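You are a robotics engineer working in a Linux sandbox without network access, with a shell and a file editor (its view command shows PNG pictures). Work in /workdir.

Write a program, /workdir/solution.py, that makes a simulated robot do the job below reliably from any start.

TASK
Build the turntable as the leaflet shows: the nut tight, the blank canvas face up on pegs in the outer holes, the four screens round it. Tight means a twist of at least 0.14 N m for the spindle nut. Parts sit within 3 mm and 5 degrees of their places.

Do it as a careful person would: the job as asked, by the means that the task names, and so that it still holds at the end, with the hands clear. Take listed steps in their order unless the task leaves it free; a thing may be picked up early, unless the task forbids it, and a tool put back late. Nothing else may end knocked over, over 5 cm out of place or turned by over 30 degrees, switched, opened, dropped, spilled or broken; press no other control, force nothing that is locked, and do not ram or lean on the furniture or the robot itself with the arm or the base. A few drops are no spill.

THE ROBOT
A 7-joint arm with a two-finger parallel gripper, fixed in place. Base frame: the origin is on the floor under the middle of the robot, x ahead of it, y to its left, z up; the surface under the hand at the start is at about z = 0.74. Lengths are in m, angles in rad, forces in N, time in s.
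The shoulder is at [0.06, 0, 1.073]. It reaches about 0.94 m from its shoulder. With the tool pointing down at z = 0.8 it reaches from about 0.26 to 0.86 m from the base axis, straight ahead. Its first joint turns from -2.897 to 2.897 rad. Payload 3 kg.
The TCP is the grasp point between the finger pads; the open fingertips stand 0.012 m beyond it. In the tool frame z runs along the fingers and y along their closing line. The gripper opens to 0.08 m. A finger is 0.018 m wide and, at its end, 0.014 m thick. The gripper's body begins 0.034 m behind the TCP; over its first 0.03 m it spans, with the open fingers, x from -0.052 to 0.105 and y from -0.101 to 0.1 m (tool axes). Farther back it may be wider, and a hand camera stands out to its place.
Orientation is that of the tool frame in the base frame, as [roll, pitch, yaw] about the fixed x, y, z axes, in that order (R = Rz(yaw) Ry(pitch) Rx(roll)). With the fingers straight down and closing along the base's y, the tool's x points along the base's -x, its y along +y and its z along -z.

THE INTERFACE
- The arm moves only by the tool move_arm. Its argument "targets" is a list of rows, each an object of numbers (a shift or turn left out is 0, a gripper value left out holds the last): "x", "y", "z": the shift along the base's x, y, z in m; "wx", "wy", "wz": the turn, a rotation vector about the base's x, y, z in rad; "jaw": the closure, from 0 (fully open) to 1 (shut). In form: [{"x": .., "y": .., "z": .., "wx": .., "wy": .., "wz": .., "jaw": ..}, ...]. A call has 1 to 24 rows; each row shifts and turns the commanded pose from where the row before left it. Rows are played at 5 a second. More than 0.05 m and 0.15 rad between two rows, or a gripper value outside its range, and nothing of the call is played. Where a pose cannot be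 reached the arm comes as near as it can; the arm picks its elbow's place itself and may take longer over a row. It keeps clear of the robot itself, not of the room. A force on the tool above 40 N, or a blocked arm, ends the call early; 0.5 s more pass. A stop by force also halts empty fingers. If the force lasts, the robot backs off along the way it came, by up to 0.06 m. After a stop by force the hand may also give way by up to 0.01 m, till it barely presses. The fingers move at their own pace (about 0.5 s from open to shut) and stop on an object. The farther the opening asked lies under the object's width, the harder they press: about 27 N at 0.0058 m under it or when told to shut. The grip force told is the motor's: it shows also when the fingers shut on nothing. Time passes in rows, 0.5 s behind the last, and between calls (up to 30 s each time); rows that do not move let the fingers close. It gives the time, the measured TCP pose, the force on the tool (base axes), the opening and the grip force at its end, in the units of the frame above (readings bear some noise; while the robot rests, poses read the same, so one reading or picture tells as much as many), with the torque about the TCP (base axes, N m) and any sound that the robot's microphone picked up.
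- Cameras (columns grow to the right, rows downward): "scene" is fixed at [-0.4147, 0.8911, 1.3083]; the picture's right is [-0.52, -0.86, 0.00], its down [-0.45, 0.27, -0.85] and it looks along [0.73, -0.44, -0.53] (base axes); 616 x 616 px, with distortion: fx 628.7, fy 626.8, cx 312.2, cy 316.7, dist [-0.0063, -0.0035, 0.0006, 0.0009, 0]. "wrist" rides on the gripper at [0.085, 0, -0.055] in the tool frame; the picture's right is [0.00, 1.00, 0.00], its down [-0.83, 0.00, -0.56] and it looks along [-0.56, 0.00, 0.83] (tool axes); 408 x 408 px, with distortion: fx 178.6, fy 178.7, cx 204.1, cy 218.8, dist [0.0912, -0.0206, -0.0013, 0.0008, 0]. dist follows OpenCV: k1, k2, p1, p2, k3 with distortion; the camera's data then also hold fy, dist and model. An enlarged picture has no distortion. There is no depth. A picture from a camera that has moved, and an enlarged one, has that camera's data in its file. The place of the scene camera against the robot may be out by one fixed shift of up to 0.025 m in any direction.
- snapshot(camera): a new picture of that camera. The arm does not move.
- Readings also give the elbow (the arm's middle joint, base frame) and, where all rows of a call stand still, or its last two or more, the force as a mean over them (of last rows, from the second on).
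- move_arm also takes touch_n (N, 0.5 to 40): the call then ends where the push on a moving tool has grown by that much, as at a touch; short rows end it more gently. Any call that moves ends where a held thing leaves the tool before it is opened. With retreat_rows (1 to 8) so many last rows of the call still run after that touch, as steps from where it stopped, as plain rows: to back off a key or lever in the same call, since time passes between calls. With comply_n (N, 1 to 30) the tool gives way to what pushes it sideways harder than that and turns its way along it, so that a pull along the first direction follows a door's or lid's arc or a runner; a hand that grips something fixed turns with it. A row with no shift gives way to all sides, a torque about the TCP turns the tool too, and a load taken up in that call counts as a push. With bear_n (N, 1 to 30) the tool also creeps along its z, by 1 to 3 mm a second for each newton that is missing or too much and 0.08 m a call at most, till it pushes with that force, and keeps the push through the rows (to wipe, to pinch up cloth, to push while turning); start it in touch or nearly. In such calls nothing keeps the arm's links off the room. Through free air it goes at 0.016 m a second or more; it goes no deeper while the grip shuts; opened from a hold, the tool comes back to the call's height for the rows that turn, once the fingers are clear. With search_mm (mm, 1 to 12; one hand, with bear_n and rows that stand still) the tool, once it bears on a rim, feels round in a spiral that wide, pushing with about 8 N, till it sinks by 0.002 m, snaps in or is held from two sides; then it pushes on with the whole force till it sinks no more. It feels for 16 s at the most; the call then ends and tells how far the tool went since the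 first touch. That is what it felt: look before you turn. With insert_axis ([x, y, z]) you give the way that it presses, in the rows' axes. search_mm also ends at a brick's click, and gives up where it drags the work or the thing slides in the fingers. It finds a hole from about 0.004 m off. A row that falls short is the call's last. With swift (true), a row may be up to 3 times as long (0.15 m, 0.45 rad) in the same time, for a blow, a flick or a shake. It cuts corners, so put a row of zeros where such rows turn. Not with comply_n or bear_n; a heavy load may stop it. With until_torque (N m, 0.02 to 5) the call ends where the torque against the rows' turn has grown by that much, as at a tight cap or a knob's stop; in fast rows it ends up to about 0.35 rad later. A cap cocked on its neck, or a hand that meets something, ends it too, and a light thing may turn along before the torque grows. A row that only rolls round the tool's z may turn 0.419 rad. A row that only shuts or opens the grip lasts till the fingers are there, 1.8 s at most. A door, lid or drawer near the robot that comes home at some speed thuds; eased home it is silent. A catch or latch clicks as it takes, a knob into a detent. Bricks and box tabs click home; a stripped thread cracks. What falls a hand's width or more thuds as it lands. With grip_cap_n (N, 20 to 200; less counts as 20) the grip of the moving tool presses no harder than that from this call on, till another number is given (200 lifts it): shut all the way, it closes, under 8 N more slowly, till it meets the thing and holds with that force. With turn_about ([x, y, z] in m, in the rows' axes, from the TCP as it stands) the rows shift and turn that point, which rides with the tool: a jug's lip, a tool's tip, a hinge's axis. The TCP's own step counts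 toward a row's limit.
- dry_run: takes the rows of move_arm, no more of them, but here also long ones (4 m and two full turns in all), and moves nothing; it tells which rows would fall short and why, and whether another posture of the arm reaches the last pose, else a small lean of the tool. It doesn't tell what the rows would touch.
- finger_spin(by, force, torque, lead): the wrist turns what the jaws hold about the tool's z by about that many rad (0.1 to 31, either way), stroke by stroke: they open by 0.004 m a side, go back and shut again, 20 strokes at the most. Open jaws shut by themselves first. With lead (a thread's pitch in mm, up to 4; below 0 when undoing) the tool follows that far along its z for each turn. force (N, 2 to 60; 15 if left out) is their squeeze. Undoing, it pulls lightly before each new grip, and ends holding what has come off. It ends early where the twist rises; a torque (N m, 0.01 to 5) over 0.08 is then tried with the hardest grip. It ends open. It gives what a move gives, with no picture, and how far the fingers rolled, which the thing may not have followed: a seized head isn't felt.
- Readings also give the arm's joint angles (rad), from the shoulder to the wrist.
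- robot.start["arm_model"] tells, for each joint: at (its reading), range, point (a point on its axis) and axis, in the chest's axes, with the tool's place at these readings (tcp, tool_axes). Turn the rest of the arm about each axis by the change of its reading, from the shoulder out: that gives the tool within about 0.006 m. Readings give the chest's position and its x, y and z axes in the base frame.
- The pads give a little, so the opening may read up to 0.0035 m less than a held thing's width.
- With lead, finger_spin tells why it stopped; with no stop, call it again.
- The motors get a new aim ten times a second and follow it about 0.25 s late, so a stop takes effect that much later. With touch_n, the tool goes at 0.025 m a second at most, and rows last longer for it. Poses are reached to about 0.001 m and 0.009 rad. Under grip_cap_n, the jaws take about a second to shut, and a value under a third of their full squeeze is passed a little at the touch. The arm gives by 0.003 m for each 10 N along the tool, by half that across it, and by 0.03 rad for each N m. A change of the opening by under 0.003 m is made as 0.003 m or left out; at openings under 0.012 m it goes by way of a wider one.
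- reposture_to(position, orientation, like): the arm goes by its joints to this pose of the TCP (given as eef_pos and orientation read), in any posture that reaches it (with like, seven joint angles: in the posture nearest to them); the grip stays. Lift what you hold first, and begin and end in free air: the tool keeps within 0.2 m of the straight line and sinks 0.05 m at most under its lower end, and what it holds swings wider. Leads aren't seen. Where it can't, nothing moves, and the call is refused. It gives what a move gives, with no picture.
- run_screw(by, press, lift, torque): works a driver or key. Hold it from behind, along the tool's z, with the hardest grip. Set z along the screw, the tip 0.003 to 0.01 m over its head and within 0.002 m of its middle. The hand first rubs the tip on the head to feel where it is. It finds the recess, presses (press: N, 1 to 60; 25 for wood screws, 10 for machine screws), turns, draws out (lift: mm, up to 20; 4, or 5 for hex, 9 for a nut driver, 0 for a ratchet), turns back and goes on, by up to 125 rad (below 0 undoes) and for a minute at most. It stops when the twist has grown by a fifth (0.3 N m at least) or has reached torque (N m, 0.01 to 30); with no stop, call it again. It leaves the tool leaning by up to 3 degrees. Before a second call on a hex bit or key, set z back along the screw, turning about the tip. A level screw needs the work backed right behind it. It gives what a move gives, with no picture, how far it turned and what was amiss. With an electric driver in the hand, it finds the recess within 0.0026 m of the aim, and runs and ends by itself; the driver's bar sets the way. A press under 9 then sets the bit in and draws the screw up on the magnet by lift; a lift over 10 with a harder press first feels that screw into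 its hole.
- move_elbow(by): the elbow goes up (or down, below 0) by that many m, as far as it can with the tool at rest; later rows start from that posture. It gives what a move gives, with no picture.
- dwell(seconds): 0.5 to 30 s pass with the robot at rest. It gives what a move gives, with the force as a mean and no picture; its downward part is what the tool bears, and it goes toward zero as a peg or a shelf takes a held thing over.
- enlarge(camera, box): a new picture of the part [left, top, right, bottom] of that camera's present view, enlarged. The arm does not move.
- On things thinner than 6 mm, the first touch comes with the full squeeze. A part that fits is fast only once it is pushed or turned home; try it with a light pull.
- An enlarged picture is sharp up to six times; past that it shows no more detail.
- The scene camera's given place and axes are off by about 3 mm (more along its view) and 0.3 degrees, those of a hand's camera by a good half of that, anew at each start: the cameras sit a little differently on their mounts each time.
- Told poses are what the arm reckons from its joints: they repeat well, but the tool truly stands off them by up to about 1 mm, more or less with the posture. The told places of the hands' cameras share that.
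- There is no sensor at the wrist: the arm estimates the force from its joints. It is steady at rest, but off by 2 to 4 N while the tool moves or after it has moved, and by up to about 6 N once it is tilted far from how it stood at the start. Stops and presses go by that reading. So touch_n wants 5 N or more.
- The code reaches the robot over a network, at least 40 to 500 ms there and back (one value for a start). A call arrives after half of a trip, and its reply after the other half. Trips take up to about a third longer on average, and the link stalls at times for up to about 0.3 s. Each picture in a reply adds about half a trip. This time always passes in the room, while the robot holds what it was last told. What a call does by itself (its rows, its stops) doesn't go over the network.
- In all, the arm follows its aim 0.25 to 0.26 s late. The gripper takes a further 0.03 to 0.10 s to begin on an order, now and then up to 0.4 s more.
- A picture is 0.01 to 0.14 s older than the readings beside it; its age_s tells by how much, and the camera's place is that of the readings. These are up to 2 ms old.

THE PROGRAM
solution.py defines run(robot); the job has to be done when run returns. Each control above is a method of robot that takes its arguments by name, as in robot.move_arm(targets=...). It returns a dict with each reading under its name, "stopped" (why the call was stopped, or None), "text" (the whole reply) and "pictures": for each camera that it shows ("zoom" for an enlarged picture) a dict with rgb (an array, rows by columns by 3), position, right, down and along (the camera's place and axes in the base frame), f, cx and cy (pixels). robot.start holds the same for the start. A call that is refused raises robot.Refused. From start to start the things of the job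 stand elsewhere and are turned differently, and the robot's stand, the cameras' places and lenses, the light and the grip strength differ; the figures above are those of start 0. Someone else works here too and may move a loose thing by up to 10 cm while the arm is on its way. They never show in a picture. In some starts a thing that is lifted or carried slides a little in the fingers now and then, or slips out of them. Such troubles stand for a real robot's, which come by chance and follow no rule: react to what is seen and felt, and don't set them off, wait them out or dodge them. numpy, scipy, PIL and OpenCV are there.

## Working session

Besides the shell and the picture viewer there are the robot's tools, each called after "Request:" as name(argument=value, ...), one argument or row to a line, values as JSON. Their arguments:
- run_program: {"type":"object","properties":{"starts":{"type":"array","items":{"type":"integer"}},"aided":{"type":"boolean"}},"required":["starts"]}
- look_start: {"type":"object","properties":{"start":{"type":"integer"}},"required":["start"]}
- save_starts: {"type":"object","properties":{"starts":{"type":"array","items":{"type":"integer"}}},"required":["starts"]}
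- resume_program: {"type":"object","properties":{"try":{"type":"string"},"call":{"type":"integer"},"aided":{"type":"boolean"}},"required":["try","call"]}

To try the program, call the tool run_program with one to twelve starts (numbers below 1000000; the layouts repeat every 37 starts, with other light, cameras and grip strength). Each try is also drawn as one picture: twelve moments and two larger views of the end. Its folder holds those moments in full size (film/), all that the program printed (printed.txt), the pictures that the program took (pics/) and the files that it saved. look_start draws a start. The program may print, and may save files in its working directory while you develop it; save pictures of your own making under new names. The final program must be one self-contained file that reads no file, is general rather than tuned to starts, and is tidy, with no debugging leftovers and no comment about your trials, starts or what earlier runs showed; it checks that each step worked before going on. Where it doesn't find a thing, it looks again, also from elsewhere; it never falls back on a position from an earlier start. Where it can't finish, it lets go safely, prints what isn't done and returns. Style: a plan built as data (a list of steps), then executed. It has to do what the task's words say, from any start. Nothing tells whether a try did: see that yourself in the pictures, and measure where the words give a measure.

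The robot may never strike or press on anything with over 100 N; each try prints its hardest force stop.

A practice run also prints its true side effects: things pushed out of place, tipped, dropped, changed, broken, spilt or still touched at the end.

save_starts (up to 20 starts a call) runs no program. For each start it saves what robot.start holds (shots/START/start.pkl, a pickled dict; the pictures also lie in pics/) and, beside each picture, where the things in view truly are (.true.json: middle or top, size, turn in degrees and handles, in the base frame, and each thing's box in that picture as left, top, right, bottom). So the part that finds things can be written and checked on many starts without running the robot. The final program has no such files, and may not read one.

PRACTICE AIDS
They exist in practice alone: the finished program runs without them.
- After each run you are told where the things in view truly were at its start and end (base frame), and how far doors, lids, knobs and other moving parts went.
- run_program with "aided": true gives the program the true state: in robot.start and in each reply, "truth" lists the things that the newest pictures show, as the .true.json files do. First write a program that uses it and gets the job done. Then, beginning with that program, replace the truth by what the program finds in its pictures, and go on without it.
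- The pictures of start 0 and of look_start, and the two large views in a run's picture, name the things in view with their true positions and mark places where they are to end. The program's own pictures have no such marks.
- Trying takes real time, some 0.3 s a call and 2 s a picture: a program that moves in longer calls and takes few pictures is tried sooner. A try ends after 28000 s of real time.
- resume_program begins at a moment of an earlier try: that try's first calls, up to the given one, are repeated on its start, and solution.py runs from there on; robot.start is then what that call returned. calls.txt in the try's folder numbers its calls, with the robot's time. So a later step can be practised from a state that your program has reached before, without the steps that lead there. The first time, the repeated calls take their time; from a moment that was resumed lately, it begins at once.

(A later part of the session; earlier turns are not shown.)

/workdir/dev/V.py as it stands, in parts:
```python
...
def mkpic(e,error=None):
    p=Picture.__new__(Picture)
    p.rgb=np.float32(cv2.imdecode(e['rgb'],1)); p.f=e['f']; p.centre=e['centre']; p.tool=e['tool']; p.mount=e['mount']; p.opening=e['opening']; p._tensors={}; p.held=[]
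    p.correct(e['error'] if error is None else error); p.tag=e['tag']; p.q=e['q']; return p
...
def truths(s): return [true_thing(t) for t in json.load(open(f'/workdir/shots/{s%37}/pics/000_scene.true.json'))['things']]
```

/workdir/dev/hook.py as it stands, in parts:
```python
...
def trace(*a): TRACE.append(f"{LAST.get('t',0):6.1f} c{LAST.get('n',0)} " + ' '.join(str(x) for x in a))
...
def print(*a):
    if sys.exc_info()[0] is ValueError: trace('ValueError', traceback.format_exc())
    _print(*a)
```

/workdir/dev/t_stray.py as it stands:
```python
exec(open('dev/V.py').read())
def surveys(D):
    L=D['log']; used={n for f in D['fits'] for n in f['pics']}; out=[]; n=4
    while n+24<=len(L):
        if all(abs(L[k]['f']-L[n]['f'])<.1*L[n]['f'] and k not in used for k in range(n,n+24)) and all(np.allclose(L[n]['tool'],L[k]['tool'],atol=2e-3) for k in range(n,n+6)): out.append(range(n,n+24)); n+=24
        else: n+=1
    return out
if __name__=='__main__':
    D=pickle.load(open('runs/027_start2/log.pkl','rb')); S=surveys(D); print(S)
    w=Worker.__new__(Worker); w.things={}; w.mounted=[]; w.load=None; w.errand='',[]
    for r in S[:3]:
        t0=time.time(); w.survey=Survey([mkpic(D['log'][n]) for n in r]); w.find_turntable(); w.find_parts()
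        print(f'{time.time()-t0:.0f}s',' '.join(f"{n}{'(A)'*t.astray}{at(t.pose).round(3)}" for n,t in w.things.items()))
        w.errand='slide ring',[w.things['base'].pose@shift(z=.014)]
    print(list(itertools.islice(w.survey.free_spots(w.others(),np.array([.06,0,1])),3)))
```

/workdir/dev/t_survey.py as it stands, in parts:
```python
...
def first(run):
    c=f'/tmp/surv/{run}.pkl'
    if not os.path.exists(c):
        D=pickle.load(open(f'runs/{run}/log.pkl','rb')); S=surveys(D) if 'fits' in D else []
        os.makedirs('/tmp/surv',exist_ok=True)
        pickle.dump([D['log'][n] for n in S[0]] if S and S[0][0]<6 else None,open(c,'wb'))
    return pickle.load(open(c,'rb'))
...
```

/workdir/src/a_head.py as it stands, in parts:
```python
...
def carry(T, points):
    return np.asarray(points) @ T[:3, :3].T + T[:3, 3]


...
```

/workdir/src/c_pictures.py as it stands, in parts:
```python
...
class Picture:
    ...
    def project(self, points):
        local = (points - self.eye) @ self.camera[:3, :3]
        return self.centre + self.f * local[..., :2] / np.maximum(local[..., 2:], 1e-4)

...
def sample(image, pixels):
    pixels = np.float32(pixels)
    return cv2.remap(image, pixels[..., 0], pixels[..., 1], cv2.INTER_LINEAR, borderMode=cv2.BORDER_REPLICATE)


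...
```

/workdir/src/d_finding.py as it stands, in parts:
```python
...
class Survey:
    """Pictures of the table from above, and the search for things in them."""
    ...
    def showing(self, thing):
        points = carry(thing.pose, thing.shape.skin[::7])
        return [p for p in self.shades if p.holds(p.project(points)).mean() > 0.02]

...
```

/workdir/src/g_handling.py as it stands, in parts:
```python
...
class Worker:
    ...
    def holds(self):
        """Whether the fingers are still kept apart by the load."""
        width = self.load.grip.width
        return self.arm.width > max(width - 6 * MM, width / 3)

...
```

Request:
run_program(
  starts=[45,93,100,101,102,103,104,105,106,107],
  aided=true,
)

```text
start 45: the program ran to its end; ended at 918 s after 609 calls; force stops 0; side effects: none; picture: runs/036_start45/film.png
truly, at the start (base frame, m): turntable base middle [0.336, 0.42, 0.776], turned -43.0 degrees; slide ring middle [0.458, 0.266, 0.746], turned 23.0 degrees; hub middle [0.408, 0.18, 0.756], turned -17.0 degrees; yellow arm middle [0.598, 0.153, 0.747], turned 57.0 degrees; orange arm middle [0.811, 0.243, 0.747], turned 75.0 degrees; brass collar middle [0.533, 0.362, 0.744], turned 66.0 degrees; canvas peg middle [0.626, 0.394, 0.763], turned 62.0 degrees; canvas peg middle [0.711, 0.377, 0.763], turned 113.0 degrees; canvas peg middle [0.697, 0.285, 0.763], turned 36.0 degrees; canvas peg middle [0.572, 0.001, 0.763], turned -149.0 degrees; blank canvas middle [0.179, 0.596, 0.798], turned -45.0 degrees; splash screen middle [0.028, 0.747, 0.799], turned 45.0 degrees; splash screen middle [0.05, 0.725, 0.799], turned 45.0 degrees; splash screen middle [0.074, 0.701, 0.799], turned 45.0 degrees; splash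 screen middle [0.095, 0.68, 0.799], turned 45.0 degrees; spindle nut middle [0.659, 0.06, 0.748], turned -160.0 degrees
truly, at the end (base frame, m): turntable base middle [0.336, 0.42, 0.776], turned -43.0 degrees; yellow arm middle [0.335, 0.42, 0.787], turned 44.0 degrees; orange arm middle [0.336, 0.42, 0.787], turned 134.0 degrees; canvas peg middle [0.393, 0.476, 0.804], turned -15.0 degrees; canvas peg middle [0.278, 0.364, 0.804], turned 37.0 degrees; canvas peg middle [0.28, 0.478, 0.804], turned 79.0 degrees; canvas peg middle [0.391, 0.362, 0.804], turned -97.0 degrees; blank canvas middle [0.337, 0.42, 0.822], turned -136.0 degrees; splash screen middle [0.251, 0.329, 0.807], turned 137.0 degrees; splash screen middle [0.421, 0.51, 0.807], turned 137.0 degrees; splash screen middle [0.426, 0.335, 0.807], turned 47.0 degrees; splash screen middle [0.246, 0.505, 0.807], turned 47.0 degrees; leaflet middle [0.589, 0.693, 0.873], turned -38.0 degrees

start 93: the program ran to its end; ended at 1031 s after 789 calls; force stops 0; side effects: none; picture: runs/036_start93/film.png
truly, at the start (base frame, m): turntable base middle [0.27, 0.395, 0.776], turned 139.0 degrees; slide ring middle [0.6, 0.395, 0.746], turned 93.0 degrees; hub middle [0.446, 0.275, 0.756], turned 102.0 degrees; yellow arm middle [0.472, 0.178, 0.747], turned 36.0 degrees; orange arm middle [0.501, 0.126, 0.747], turned 45.0 degrees; brass collar middle [0.497, 0.041, 0.744], turned -94.0 degrees; canvas peg middle [0.435, 0.51, 0.763], turned -76.0 degrees; canvas peg middle [0.559, 0.301, 0.772], turned -45.0 degrees; canvas peg middle [0.583, 0.053, 0.763], turned 90.0 degrees; canvas peg middle [0.656, 0.296, 0.763], turned 177.0 degrees; blank canvas middle [0.108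, 0.596, 0.798], turned -45.0 degrees; splash screen middle [-0.043, 0.747, 0.799], turned 45.0 degrees; splash screen middle [-0.02, 0.725, 0.799], turned 45.0 degrees; splash screen middle [0.004, 0.701, 0.799], turned 45.0 degrees; splash screen middle [0.025, 0.68, 0.799], turned 45.0 degrees; spindle nut middle [0.609, 0.16, 0.748], turned 140.0 degrees
truly, at the end (base frame, m): turntable base middle [0.27, 0.395, 0.776], turned 139.0 degrees; yellow arm middle [0.27, 0.394, 0.787], turned 49.0 degrees; orange arm middle [0.27, 0.395, 0.787], turned 139.0 degrees; canvas peg middle [0.331, 0.342, 0.804], turned 5.0 degrees; canvas peg middle [0.218, 0.334, 0.804], turned 4.0 degrees; canvas peg middle [0.322, 0.455, 0.804], turned 170.0 degrees; canvas peg middle [0.21, 0.447, 0.804], turned -179.0 degrees; blank canvas middle [0.271, 0.395, 0.822], turned -130.0 degrees; splash screen middle [0.189, 0.301, 0.807], turned -41.0 degrees; splash screen middle [0.364, 0.314, 0.807], turned 49.0 degrees; splash screen middle [0.176, 0.476, 0.807], turned 49.0 degrees; splash screen middle [0.351, 0.488, 0.807], turned 139.0 degrees; leaflet middle [0.505, 0.682, 0.873], turned -44.0 degrees
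orange arm across it: a move ended early: stopped in row 4: the held thing left the tool; the commanded pose is now the measured one
screen 1 in its slots: the screen 1 has left the fingers
screen 1 in its slots: the screen 1 slid in the fingers

start 100: the program ran to its end; ended at 1041 s after 600 calls; force stops 0; side effects: none; picture: runs/036_start100/film.png
truly, at the start (base frame, m): turntable base middle [0.391, 0.462, 0.776], turned -45.0 degrees; slide ring middle [0.438, 0.23, 0.746], turned 105.0 degrees; hub middle [0.671, 0.027, 0.756], turned 22.0 degrees; yellow arm middle [0.553, 0.248, 0.747], turned 48.0 degrees; orange arm middle [0.618, 0.147, 0.747], turned 61.0 degrees; brass collar middle [0.468, 0.145, 0.744], turned 77.0 degrees; canvas peg middle [0.509, 0.303, 0.763], turned 129.0 degrees; canvas peg middle [0.665, 0.336, 0.772], turned -45.0 degrees; canvas peg middle [0.697, 0.424, 0.763], turned -113.0 degrees; canvas peg middle [0.804, 0.289, 0.763], turned 173.0 degrees; blank canvas middle [0.214, 0.631, 0.798], turned -45.0 degrees; splash screen middle [0.063, 0.783, 0.799], turned 45.0 degrees; splash screen middle [0.086, 0.76, 0.799], turned 45.0 degrees; splash screen middle [0.11, 0.736, 0.799], turned 45.0 degrees; splash screen middle [0.131, 0.715, 0.799], turned 45.0 degrees; spindle nut middle [0.806, 0.204, 0.748], turned 17.0 degrees
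truly, at the end (base frame, m): turntable base middle [0.391, 0.462, 0.776], turned -45.0 degrees; yellow arm middle [0.391, 0.462, 0.787], turned 42.0 degrees; orange arm middle [0.391, 0.462, 0.787], turned 133.0 degrees; canvas peg middle [0.446, 0.403, 0.804], turned 113.0 degrees; canvas peg middle [0.332, 0.408, 0.804], turned -3.0 degrees; canvas peg middle [0.45, 0.516, 0.804], turned -161.0 degrees; canvas peg middle [0.336, 0.52, 0.804], turned -69.0 degrees; blank canvas middle [0.39, 0.461, 0.822], turned -137.0 degrees; splash screen middle [0.302, 0.375, 0.807], turned 135.0 degrees; splash screen middle [0.478, 0.549, 0.807], turned 135.0 degrees; splash screen middle [0.479, 0.375, 0.807], turned 45.0 degrees; splash screen middle [0.304, 0.55, 0.807], turned 45.0 degrees; leaflet middle [0.586, 0.694, 0.873], turned -41.0 degrees

start 101: the program ran to its end; ended at 1141 s after 732 calls; force stops 0; side effects: none; picture: runs/036_start101/film.png
truly, at the start (base frame, m): turntable base middle [0.374, 0.389, 0.776], turned -45.0 degrees; slide ring middle [0.461, 0.166, 0.746], turned -31.0 degrees; hub middle [0.763, 0.085, 0.756], turned -117.0 degrees; yellow arm middle [0.683, 0.317, 0.747], turned -38.0 degrees; orange arm middle [0.582, 0.18, 0.747], turned 147.0 degrees; brass collar middle [0.869, 0.188, 0.744], turned 153.0 degrees; canvas peg middle [0.432, 0.177, 0.763], turned 53.0 degrees; canvas peg middle [0.528, 0.12, 0.763], turned -118.0 degrees; canvas peg middle [0.654, 0.205, 0.752], turned -111.0 degrees; canvas peg middle [0.564, -0.017, 0.763], turned -154.0 degrees; blank canvas middle [0.214, 0.561, 0.798], turned -45.0 degrees; splash screen middle [0.063, 0.712, 0.799], turned 45.0 degrees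; splash screen middle [0.086, 0.689, 0.799], turned 45.0 degrees; splash screen middle [0.11, 0.665, 0.799], turned 45.0 degrees; splash screen middle [0.131, 0.644, 0.799], turned 45.0 degrees; spindle nut middle [0.648, 0.005, 0.748], turned -179.0 degrees
truly, at the end (base frame, m): turntable base middle [0.374, 0.389, 0.776], turned -45.0 degrees; slide ring middle [0.374, 0.388, 0.76], turned -1.0 degrees; hub middle [0.374, 0.389, 0.782], turned -135.0 degrees; yellow arm middle [0.374, 0.388, 0.787], turned -44.0 degrees; orange arm middle [0.373, 0.389, 0.787], turned 45.0 degrees; canvas peg middle [0.43, 0.332, 0.804], turned -8.0 degrees; canvas peg middle [0.317, 0.332, 0.804], turned -101.0 degrees; canvas peg middle [0.43, 0.445, 0.804], turned -173.0 degrees; canvas peg middle [0.316, 0.445, 0.804], turned -50.0 degrees; blank canvas middle [0.374, 0.389, 0.822], turned -135.0 degrees; splash screen middle [0.286, 0.301, 0.807], turned 135.0 degrees; splash screen middle [0.461, 0.476, 0.807], turned 135.0 degrees; splash screen middle [0.462, 0.301, 0.807], turned 45.0 degrees; splash screen middle [0.286, 0.476, 0.807], turned 45.0 degrees; leaflet middle [0.629, 0.615, 0.873], turned -46.0 degrees
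collar on the cross: a move ended early: stopped in row 3: the held thing left the tool; the commanded pose is now the measured one
peg 3 in an outer hole: the peg 2 has left the fingers

start 102: the program ran to its end; ended at 1513 s after 1233 calls; force stops 0; side effects: none; picture: runs/036_start102/film.png
truly, at the start (base frame, m): turntable base middle [0.323, 0.474, 0.776], turned -42.0 degrees; slide ring middle [0.635, 0.463, 0.746], turned 96.0 degrees; hub middle [0.674, 0.181, 0.756], turned 6.0 degrees; yellow arm middle [0.479, 0.318, 0.747], turned 42.0 degrees; orange arm middle [0.549, 0.207, 0.747], turned 32.0 degrees; brass collar middle [0.587, 0.15, 0.744], turned 111.0 degrees; canvas peg middle [0.551, 0.524, 0.763], turned -30.0 degrees; canvas peg middle [0.556, 0.304, 0.763], turned 37.0 degrees; canvas peg middle [0.668, 0.333, 0.772], turned -45.0 degrees; canvas peg middle [0.793, 0.386, 0.763], turned 85.0 degrees; blank canvas middle [0.179, 0.667, 0.798], turned -45.0 degrees; splash screen middle [0.028, 0.818, 0.799], turned 45.0 degrees; splash screen middle [0.05, 0.795, 0.799], turned 45.0 degrees; splash screen middle [0.074, 0.771, 0.799], turned 45.0 degrees; splash screen middle [0.095, 0.75, 0.799], turned 45.0 degrees; spindle nut middle [0.611, 0.027, 0.748], turned -101.0 degrees
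truly, at the end (base frame, m): turntable base middle [0.323, 0.474, 0.776], turned -42.0 degrees; slide ring middle [0.323, 0.473, 0.76], turned -117.0 degrees; yellow arm middle [0.323, 0.474, 0.787], turned 55.0 degrees; orange arm middle [0.323, 0.474, 0.787], turned 147.0 degrees; canvas peg middle [0.277, 0.408, 0.805], turned 14.0 degrees; canvas peg middle [0.256, 0.519, 0.805], turned 94.0 degrees; blank canvas middle [0.326, 0.479, 0.825], turned -135.0 degrees; splash screen middle [0.028, 0.818, 0.799], turned 45.0 degrees; splash screen middle [0.05, 0.795, 0.799], turned 45.0 degrees; splash screen middle [0.074, 0.771, 0.799], turned 45.0 degrees; splash screen middle [0.095, 0.75, 0.799], turned 45.0 degrees; leaflet middle [0.603, 0.741, 0.873], turned -44.0 degrees
slide ring on the spindle: a move ended early: stopped in row 4: the held thing left the tool; the commanded pose is now the measured one
slide ring on the spindle: there is no way to take the slide ring
slide ring on the spindle: a move ended early: stopped in row 4: the held thing left the tool; the commanded pose is now the measured one
orange arm across it: a move ended early: the held thing left the tool; the commanded pose is now the measured one
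nut tight: the nut has left the fingers
peg 1 in an outer hole: the peg 1 is not where it was
canvas between the cones: the canvas does not sit right
canvas between the cones: the canvas does not sit right
canvas between the cones: the canvas does not sit right
canvas between the cones: the canvas does not sit right
canvas between the cones: a move ended early: stopped in row 4: the force on the tool changed by as much as was asked; the commanded pose now lies on the row's line, as far along as the tool got
Not done: canvas between the cones; cross still square; find the screens; screen 1 in its slots; screen 2 in its slots; screen 3 in its slots; screen 4 in its slots; last look

start 103: the program ran to its end; ended at 1000 s after 739 calls; force stops 0; side effects: none; picture: runs/036_start103/film.png
truly, at the start (base frame, m): turntable base middle [0.302, 0.427, 0.776], turned 44.0 degrees; slide ring middle [0.381, 0.218, 0.746], turned 19.0 degrees; hub middle [0.472, 0.281, 0.756], turned 83.0 degrees; yellow arm middle [0.51, 0.199, 0.747], turned 46.0 degrees; orange arm middle [0.59, 0.092, 0.747], turned 152.0 degrees; brass collar middle [0.677, 0.113, 0.744], turned 112.0 degrees; canvas peg middle [0.522, 0.394, 0.763], turned 84.0 degrees; canvas peg middle [0.595, 0.336, 0.772], turned -45.0 degrees; canvas peg middle [0.69, 0.33, 0.752], turned -40.0 degrees; canvas peg middle [0.735, 0.291, 0.763], turned -135.0 degrees; blank canvas middle [0.144, 0.631, 0.798], turned -45.0 degrees; splash screen middle [-0.008, 0.783, 0.799], turned 45.0 degrees; splash screen middle [0.015, 0.76, 0.799], turned 45.0 degrees; splash screen middle [0.039, 0.736, 0.799], turned 45.0 degrees; splash screen middle [0.06, 0.715, 0.799], turned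 45.0 degrees; spindle nut middle [0.638, 0.171, 0.748], turned 126.0 degrees
truly, at the end (base frame, m): turntable base middle [0.302, 0.427, 0.776], turned 44.0 degrees; yellow arm middle [0.302, 0.426, 0.787], turned 133.0 degrees; orange arm middle [0.302, 0.426, 0.787], turned -137.0 degrees; canvas peg middle [0.244, 0.372, 0.804], turned 143.0 degrees; canvas peg middle [0.36, 0.481, 0.804], turned -1.0 degrees; canvas peg middle [0.357, 0.368, 0.804], turned 62.0 degrees; canvas peg middle [0.247, 0.485, 0.804], turned -47.0 degrees; blank canvas middle [0.303, 0.425, 0.822], turned -136.0 degrees; splash screen middle [0.213, 0.34, 0.807], turned 134.0 degrees; splash screen middle [0.391, 0.513, 0.807], turned 134.0 degrees; splash screen middle [0.388, 0.337, 0.807], turned 44.0 degrees; splash screen middle [0.216, 0.516, 0.807], turned 44.0 degrees; leaflet middle [0.539, 0.687, 0.873], turned -57.0 degrees
slide ring on the spindle: the slide ring is not where it was
slide ring on the spindle: a move ended early: the held thing left the tool; the commanded pose is now the measured one

start 104: the program ran to its end; ended at 983 s after 677 calls; force stops 0; side effects: none; picture: runs/036_start104/film.png
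truly, at the start (base frame, m): turntable base middle [0.365, 0.505, 0.776], turned -43.0 degrees; slide ring middle [0.444, 0.253, 0.746], turned 78.0 degrees; hub middle [0.543, 0.102, 0.756], turned -164.0 degrees; yellow arm middle [0.523, 0.238, 0.747], turned 39.0 degrees; orange arm middle [0.654, 0.169, 0.747], turned -44.0 degrees; brass collar middle [0.698, 0.431, 0.744], turned 15.0 degrees; canvas peg middle [0.488, 0.317, 0.763], turned 149.0 degrees; canvas peg middle [0.553, 0.363, 0.763], turned 171.0 degrees; canvas peg middle [0.729, 0.317, 0.763], turned 106.0 degrees; canvas peg middle [0.857, 0.264, 0.763], turned -172.0 degrees; blank canvas middle [0.179, 0.667, 0.798], turned -45.0 degrees; splash screen middle [0.028, 0.818, 0.799], turned 45.0 degrees; splash screen middle [0.05, 0.795, 0.799], turned 45.0 degrees; splash screen middle [0.074, 0.771, 0.799], turned 45.0 degrees; splash screen middle [0.095, 0.75, 0.799], turned 45.0 degrees; spindle nut middle [0.75, 0.237, 0.748], turned 26.0 degrees
truly, at the end (base frame, m): turntable base middle [0.365, 0.505, 0.776], turned -43.0 degrees; yellow arm middle [0.366, 0.505, 0.787], turned 47.0 degrees; orange arm middle [0.366, 0.505, 0.787], turned 138.0 degrees; canvas peg middle [0.311, 0.447, 0.804], turned 75.0 degrees; canvas peg middle [0.42, 0.564, 0.804], turned -158.0 degrees; canvas peg middle [0.425, 0.451, 0.804], turned -159.0 degrees; canvas peg middle [0.305, 0.558, 0.804], turned 10.0 degrees; blank canvas middle [0.366, 0.504, 0.822], turned -132.0 degrees; splash screen middle [0.281, 0.414, 0.807], turned 137.0 degrees; splash screen middle [0.449, 0.597, 0.807], turned 137.0 degrees; splash screen middle [0.457, 0.422, 0.807], turned 47.0 degrees; splash screen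 middle [0.274, 0.589, 0.807], turned 47.0 degrees; leaflet middle [0.544, 0.766, 0.873], turned -47.0 degrees
screen 4 in its slots: the screen 4 slid in the fingers

start 105: the program ran to its end; ended at 1095 s after 616 calls; force stops 0; side effects: none; picture: runs/036_start105/film.png
truly, at the start (base frame, m): turntable base middle [0.635, -0.025, 0.776], turned 0.0 degrees; slide ring middle [0.573, -0.232, 0.746], turned -61.0 degrees; hub middle [0.663, -0.217, 0.756], turned -179.0 degrees; yellow arm middle [0.579, -0.331, 0.747], turned -21.0 degrees; orange arm middle [0.746, -0.527, 0.747], turned -7.0 degrees; brass collar middle [0.501, -0.503, 0.744], turned -168.0 degrees; canvas peg middle [0.498, -0.235, 0.763], turned 54.0 degrees; canvas peg middle [0.758, -0.283, 0.772], turned -90.0 degrees; canvas peg middle [0.758, -0.337, 0.772], turned -90.0 degrees; canvas peg middle [0.86, -0.39, 0.763], turned -136.0 degrees; blank canvas middle [0.648, 0.245, 0.798], turned -90.0 degrees; splash screen middle [0.648, 0.459, 0.799], turned 0.0 degrees; splash screen middle [0.648, 0.427, 0.799], turned 0.0 degrees; splash screen middle [0.648, 0.393, 0.799], turned 0.0 degrees; splash screen middle [0.648, 0.363, 0.799], turned 0.0 degrees; spindle nut middle [0.698, -0.449, 0.748], turned 157.0 degrees
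truly, at the end (base frame, m): turntable base middle [0.635, -0.025, 0.776], turned 0.0 degrees; yellow arm middle [0.634, -0.024, 0.787], turned 0.0 degrees; orange arm middle [0.635, -0.025, 0.787], turned 90.0 degrees; canvas peg middle [0.554, -0.025, 0.804], turned 24.0 degrees; canvas peg middle [0.634, -0.105, 0.804], turned -2.0 degrees; canvas peg middle [0.715, -0.024, 0.804], turned -135.0 degrees; canvas peg middle [0.635, 0.055, 0.804], turned -166.0 degrees; blank canvas middle [0.635, -0.026, 0.822], turned -179.0 degrees; splash screen middle [0.511, -0.025, 0.807], turned 90.0 degrees; splash screen middle [0.636, -0.149, 0.807], turned 0.0 degrees; splash screen middle [0.636, 0.1, 0.807], turned 0.0 degrees; splash screen middle [0.759, -0.024, 0.807], turned 90.0 degrees; leaflet middle [0.927, 0.086, 0.873], turned -92.0 degrees

start 106: the program ran to its end; ended at 1491 s after 1104 calls; force stops 0; side effects: none; picture: runs/036_start106/film.png
truly, at the start (base frame, m): turntable base middle [0.413, 0.431, 0.776], turned -136.0 degrees; slide ring middle [0.445, 0.156, 0.746], turned -122.0 degrees; hub middle [0.51, 0.236, 0.756], turned -126.0 degrees; yellow arm middle [0.543, 0.112, 0.747], turned 33.0 degrees; orange arm middle [0.614, 0.08, 0.747], turned 43.0 degrees; brass collar middle [0.593, -0.023, 0.744], turned 11.0 degrees; canvas peg middle [0.676, 0.341, 0.763], turned 21.0 degrees; canvas peg middle [0.714, 0.287, 0.752], turned 137.0 degrees; canvas peg middle [0.77, 0.277, 0.752], turned 135.0 degrees; canvas peg middle [0.708, 0.017, 0.763], turned -5.0 degrees; blank canvas middle [0.214, 0.561, 0.798], turned -45.0 degrees; splash screen middle [0.063, 0.712, 0.799], turned 45.0 degrees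; splash screen middle [0.086, 0.689, 0.799], turned 45.0 degrees; splash screen middle [0.11, 0.665, 0.799], turned 45.0 degrees; splash screen middle [0.131, 0.644, 0.799], turned 45.0 degrees; spindle nut middle [0.764, 0.12, 0.748], turned -126.0 degrees
truly, at the end (base frame, m): turntable base middle [0.413, 0.431, 0.776], turned -136.0 degrees; slide ring middle [0.413, 0.43, 0.76], turned -61.0 degrees; hub middle [0.413, 0.43, 0.782], turned 135.0 degrees; yellow arm middle [0.413, 0.43, 0.787], turned 45.0 degrees; orange arm middle [0.413, 0.43, 0.787], turned 134.0 degrees; canvas peg middle [0.356, 0.374, 0.804], turned 21.0 degrees; canvas peg middle [0.469, 0.373, 0.804], turned -101.0 degrees; canvas peg middle [0.357, 0.487, 0.804], turned -88.0 degrees; blank canvas middle [0.415, 0.43, 0.822], turned -135.0 degrees; splash screen middle [0.063, 0.712, 0.799], turned 45.0 degrees; splash screen middle [0.086, 0.689, 0.799], turned 45.0 degrees; splash screen middle [0.108, 0.667, 0.798], turned 45.0 degrees; splash screen middle [0.132, 0.643, 0.799], turned 45.0 degrees; leaflet middle [0.655, 0.6, 0.873], turned -39.0 degrees
slide ring on the spindle: the slide ring is not found
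slide ring on the spindle: the slide ring is not found
slide ring on the spindle: the base is not found
yellow arm in the hub: the yellow arm has left the fingers
orange arm across it: the collar is not where it was
canvas on the pegs: the canvas is not found
canvas on the pegs: the canvas is not found
canvas on the pegs: a move ended early: stopped in row 2: the force on the tool changed by as much as was asked; the commanded pose now lies on the row's line, as far along as the tool got
find the screens: the rack is not found
find the screens: the rack is not found
find the screens: the base is not found
find the screens: the rack is not where it was
find the screens: the rack is not found
Not done: find the screens; screen 1 in its slots; screen 2 in its slots; screen 3 in its slots; screen 4 in its slots; last look

start 107: the program ran to its end; ended at 1129 s after 676 calls; force stops 0; side effects: none; picture: runs/036_start107/film.png
truly, at the start (base frame, m): turntable base middle [0.309, 0.463, 0.776], turned -47.0 degrees; slide ring middle [0.57, 0.149, 0.746], turned 174.0 degrees; hub middle [0.429, 0.269, 0.756], turned -109.0 degrees; yellow arm middle [0.49, 0.207, 0.747], turned 45.0 degrees; orange arm middle [0.518, 0.036, 0.747], turned 145.0 degrees; brass collar middle [0.528, 0.316, 0.744], turned 110.0 degrees; canvas peg middle [0.463, 0.361, 0.763], turned -70.0 degrees; canvas peg middle [0.61, 0.36, 0.763], turned 107.0 degrees; canvas peg middle [0.633, 0.298, 0.772], turned -45.0 degrees; canvas peg middle [0.598, 0.224, 0.763], turned -12.0 degrees; blank canvas middle [0.144, 0.631, 0.798], turned -45.0 degrees; splash screen middle [-0.008, 0.783, 0.799], turned 45.0 degrees; splash screen middle [0.015, 0.76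, 0.799], turned 45.0 degrees; splash screen middle [0.039, 0.736, 0.799], turned 45.0 degrees; splash screen middle [0.06, 0.715, 0.799], turned 45.0 degrees; spindle nut middle [0.648, 0.112, 0.748], turned 40.0 degrees
truly, at the end (base frame, m): turntable base middle [0.308, 0.463, 0.776], turned -47.0 degrees; hub middle [0.308, 0.463, 0.782], turned -137.0 degrees; yellow arm middle [0.309, 0.463, 0.787], turned 43.0 degrees; orange arm middle [0.308, 0.463, 0.787], turned 133.0 degrees; canvas peg middle [0.253, 0.521, 0.804], turned -41.0 degrees; canvas peg middle [0.366, 0.518, 0.804], turned 121.0 degrees; canvas peg middle [0.25, 0.408, 0.804], turned -152.0 degrees; canvas peg middle [0.363, 0.405, 0.804], turned -83.0 degrees; blank canvas middle [0.308, 0.463, 0.822], turned -137.0 degrees; splash screen middle [0.217, 0.379, 0.807], turned 133.0 degrees; splash screen middle [0.394, 0.373, 0.807], turned 43.0 degrees; splash screen middle [0.399, 0.548, 0.807], turned 133.0 degrees; splash screen middle [0.224, 0.554, 0.807], turned 43.0 degrees; leaflet middle [0.606, 0.657, 0.873], turned -45.0 degrees
peg 3 in an outer hole: the peg 3 is not where it was
```

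```bash
cd /workdir && sort -k2 -n /tmp/mon.txt | tail -1; grep -h "rss" runs/036*/trace.txt | awk '{print $6}' | tr '\n' ' '; python - <<'E'
import re
L=open('/workdir/runs/036_start102/trace.txt').read().split('\n')
i=[k for k,l in enumerate(L) if 'sits peg' in l][-1]
last=''
for l in L[i:i+75]:
    l=re.sub(r' +',' ',l); key=l.split(' sh ')[0]
    if key!=last and 'measure_base' not in l: print(l[:185])
    last=key
E
```

```text
00:05:16 2837 343:python3.13 309:python3.13 295:python3.13 290:python3.13 
334 370 389 355 326 280 495 367 333 322 1073.3 c808 sits peg 3 p358 sh 0.70 d [-0.1 -0.3 0.2] [-0.1 -0.1 -0. ] at [0.3748 0.5329 0.8042] | true-est [ 0.2 1.1 -0.8] tilt 0
1075.6 c811 follow p359 by 0.0 off base 0.8 err -0.3
1081.5 c815 sight canvas p360 sh 0.85 d [ 1.3 0.9 -0.8] [-0. -0. 0.] at [0.18 0.6666 0.7892] | true-est [-1. 0.4 0.3] tilt 0
1083.1 c817 sight canvas p361 sh 0.86 d [-0.3 0. -0.6] [-0. -0. 0.1] at [0.1798 0.6664 0.7894] | true-est [-0.8 0.6 0.1] tilt 0
1096.4 c823 take_canvas w 0.0122 F 32.4
1101.1 c827 see_load canvas p362 sh 0.77 d [-4. 0.1 -5.3] [-0. 3.4 0.1] at [0.3266 0.4751 0.8925] | true-est [ 0.4 -0.3 0.6] tilt 21
1101.1 c828 follow p363 by 0.0 off base 0.8 err -0.3
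1101.1 c828 aim yellow arm p363 sh 0.71 d [-1. 1. 0.1] [-0. -0. 0.1] at [0.3219 0.4728 0.7801] | true-est [ 0.1 0.2 -0.1] tilt 0
1103.5 c830 see_load canvas p364 sh 0.75 d [-0. -0. 0.] [-0. -0. -0.] at [0.3279 0.4731 0.8619] | true-est [ 0. -0.4 0.1] tilt 21
1103.5 c831 aim yellow arm p365 sh 0.65 d [-1. 0.3 0.5] [-0. 0. -0.2] at [0.321 0.4722 0.7805] | true-est [ 1. 0.8 -0.5] tilt 0
1108.1 c834 lower left 0.3
1123.2 c847 follow p370 by 1.0 off base 1.8 err -0.2
1123.2 c848 sits canvas p371 sh 0.79 d [-0.1 -2.6 6.1] [-0.3 -0.2 89.8] at [0.3233 0.4702 0.8201] | true-est [ 2.8 3.8 -6.6] tilt 0
1133.2 c854 nudge F [-0.1, 0.4, -0.2]
1145.0 c861 nudge F [0.7, 0.8, 0.7]
1156.7 c868 nudge F [-0.8, 1.5, 0.7]
1171.1 c878 nudge F [-0.3, -1.3, -0.9]
1176.5 c887 follow p376 by 3.0 off base 4.8 err -3.2
1176.5 c888 sits canvas p377 sh 0.85 d [ 3.5 -6.9 6.6] [-0. 0. 86.9] at [0.3275 0.4665 0.8206] | true-est [-4.5 2.5 -7.1] tilt 0
1196.9 c923 follow p387 by -3.0 off base 1.8 err -0.2
1196.9 c923 look_over_table leaflet[0.538 0.674] holder[0.648 0.351] rack[0.062 0.783] stand[0.18 0.667]
1211.2 c933 follow p406 by 177.0 off base -1.2 err 2.8
1218.9 c943 follow p411 by 3.0 off base 1.8 err -0.2
1218.9 c944 sits canvas p412 sh 0.58 d [-3.2 -5.9 2.5] [-0.1 0.1 89.8] at [0.3199 0.4671 0.8165] | true-est [ 3.1 1.9 -3. ] tilt 0
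1228.8 c950 nudge F [0.2, 0.5, 0.3]
1242.1 c959 nudge F [0.9, 0.4, -0.1]
1253.5 c966 nudge F [0.3, 0.9, 0.5]
1266.3 c974 nudge F [0.7, 0.8, -1.3]
1271.6 c983 follow p417 by 0.5 off base 2.3 err -0.7
1271.6 c984 sits canvas p418 sh 0.58 d [3.8 3.2 4. ] [ 2.6 0.1 89.5] at [0.328 0.4766 0.818 ] | true-est [-6.2 1.6 -4.5] tilt 0
1291.3 c1019 follow p420 by 2.0 off base 4.3 err -2.7
1291.3 c1019 look_over_table leaflet[0.538 0.674] holder[0.648 0.351] rack[0.062 0.783] stand[0.18 0.667]
1306.8 c1029 follow p447 by -2.5 off base 1.8 err -0.2
1314.5 c1039 follow p452 by -0.5 off base 1.3 err 0.3
1314.5 c1040 sits canvas p453 sh 0.61 d [-4.6 2.7 3.4] [-2.2 -0.8 90.4] at [0.3188 0.4754 0.8174] | true-est [ 3.5 2.5 -3.9] tilt 0
1325.2 c1046 nudge F [0.3, 1.6, 0.4]
1336.4 c1053 nudge F [0.2, 1.0, 0.0]
1347.7 c1060 nudge F [0.0, -0.3, -0.6]
1359.5 c1067 nudge F [0.4, 1.0, -0.2]
1366.1 c1076 follow p458 by 1.0 off base 2.3 err -0.8
1366.1 c1077 sits canvas p459 sh 0.57 d [4.8 3.1 1. ] [-0.2 -0.1 89. ] at [0.329 0.4761 0.815 ] | true-est [-7. 1.9 -1.5] tilt 0
1384.7 c1112 follow p469 by -1.5 off base 0.8 err 0.7
1384.7 c1112 look_over_table leaflet[0.538 0.674] holder[0.648 0.351] rack[0.062 0.783] stand[0.18 0.667]
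1400.9 c1122 follow p488 by 0.0 off base 0.8 err 0.8
```

```bash
cd /workdir && cat > /tmp/t106.py <<'E'
exec(open('dev/t_survey.py').read().split("if __name__==")[0])
E=first('036_start106'); P=[mkpic(e) for e in E]; s=Survey(P); T=truths(106)
print([p in s.shades for p in P])
for t in T:
    pts=carry(t.pose,t.shape.skin[t.shape.skin[:,2]>t.shape.skin[:,2].mean()]*(.7,.7,1))
    v=np.concatenate([np.zeros((0,3))]+[sample(s.shades[p],p.project(pts)[None])[0][p.holds(p.project(pts))] for p in s.showing(t)])
    print(t.name,np.median(v,0).round(2))
ims=[cv2.resize(np.uint8(p.rgb),(200,200),interpolation=cv2.INTER_AREA) for p in P]
cv2.imwrite('dev/m.png',np.vstack([np.hstack(ims[k::2]) for k in (0,1)])[...,::-1])
E
python /tmp/t106.py
```

```text
[False, False, False, False, True, False, False, True, True, True, True, True, True, True, True, True, True, True, True, True, True, True, False, False]
turntable base [ 0.15 -0.15 -0.38]
slide ring [ 0.14 -0.09  0.  ]
hub [ 0.31 -0.76 -0.47]
yellow arm [-0.64  0.71  0.  ]
orange arm [ 0.1   0.8  -0.43]
brass collar [-0.2   0.52  0.  ]
canvas peg [ 0.14 -0.04 -1.09]
canvas peg [ 0.13 -0.04 -1.12]
canvas peg [ 0.11 -0.03 -1.17]
canvas peg [ 0.14  0.01 -1.18]
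blank canvas [ 0.14 -0.09  0.26]
splash screen [-0.05 -0.21  0.15]
splash screen [ 0.   -0.19  0.01]
splash screen [ 0.03 -0.15  0.  ]
splash screen [-0.01 -0.13  0.02]
spindle nut [ 0.94  1.07 -1.02]
```

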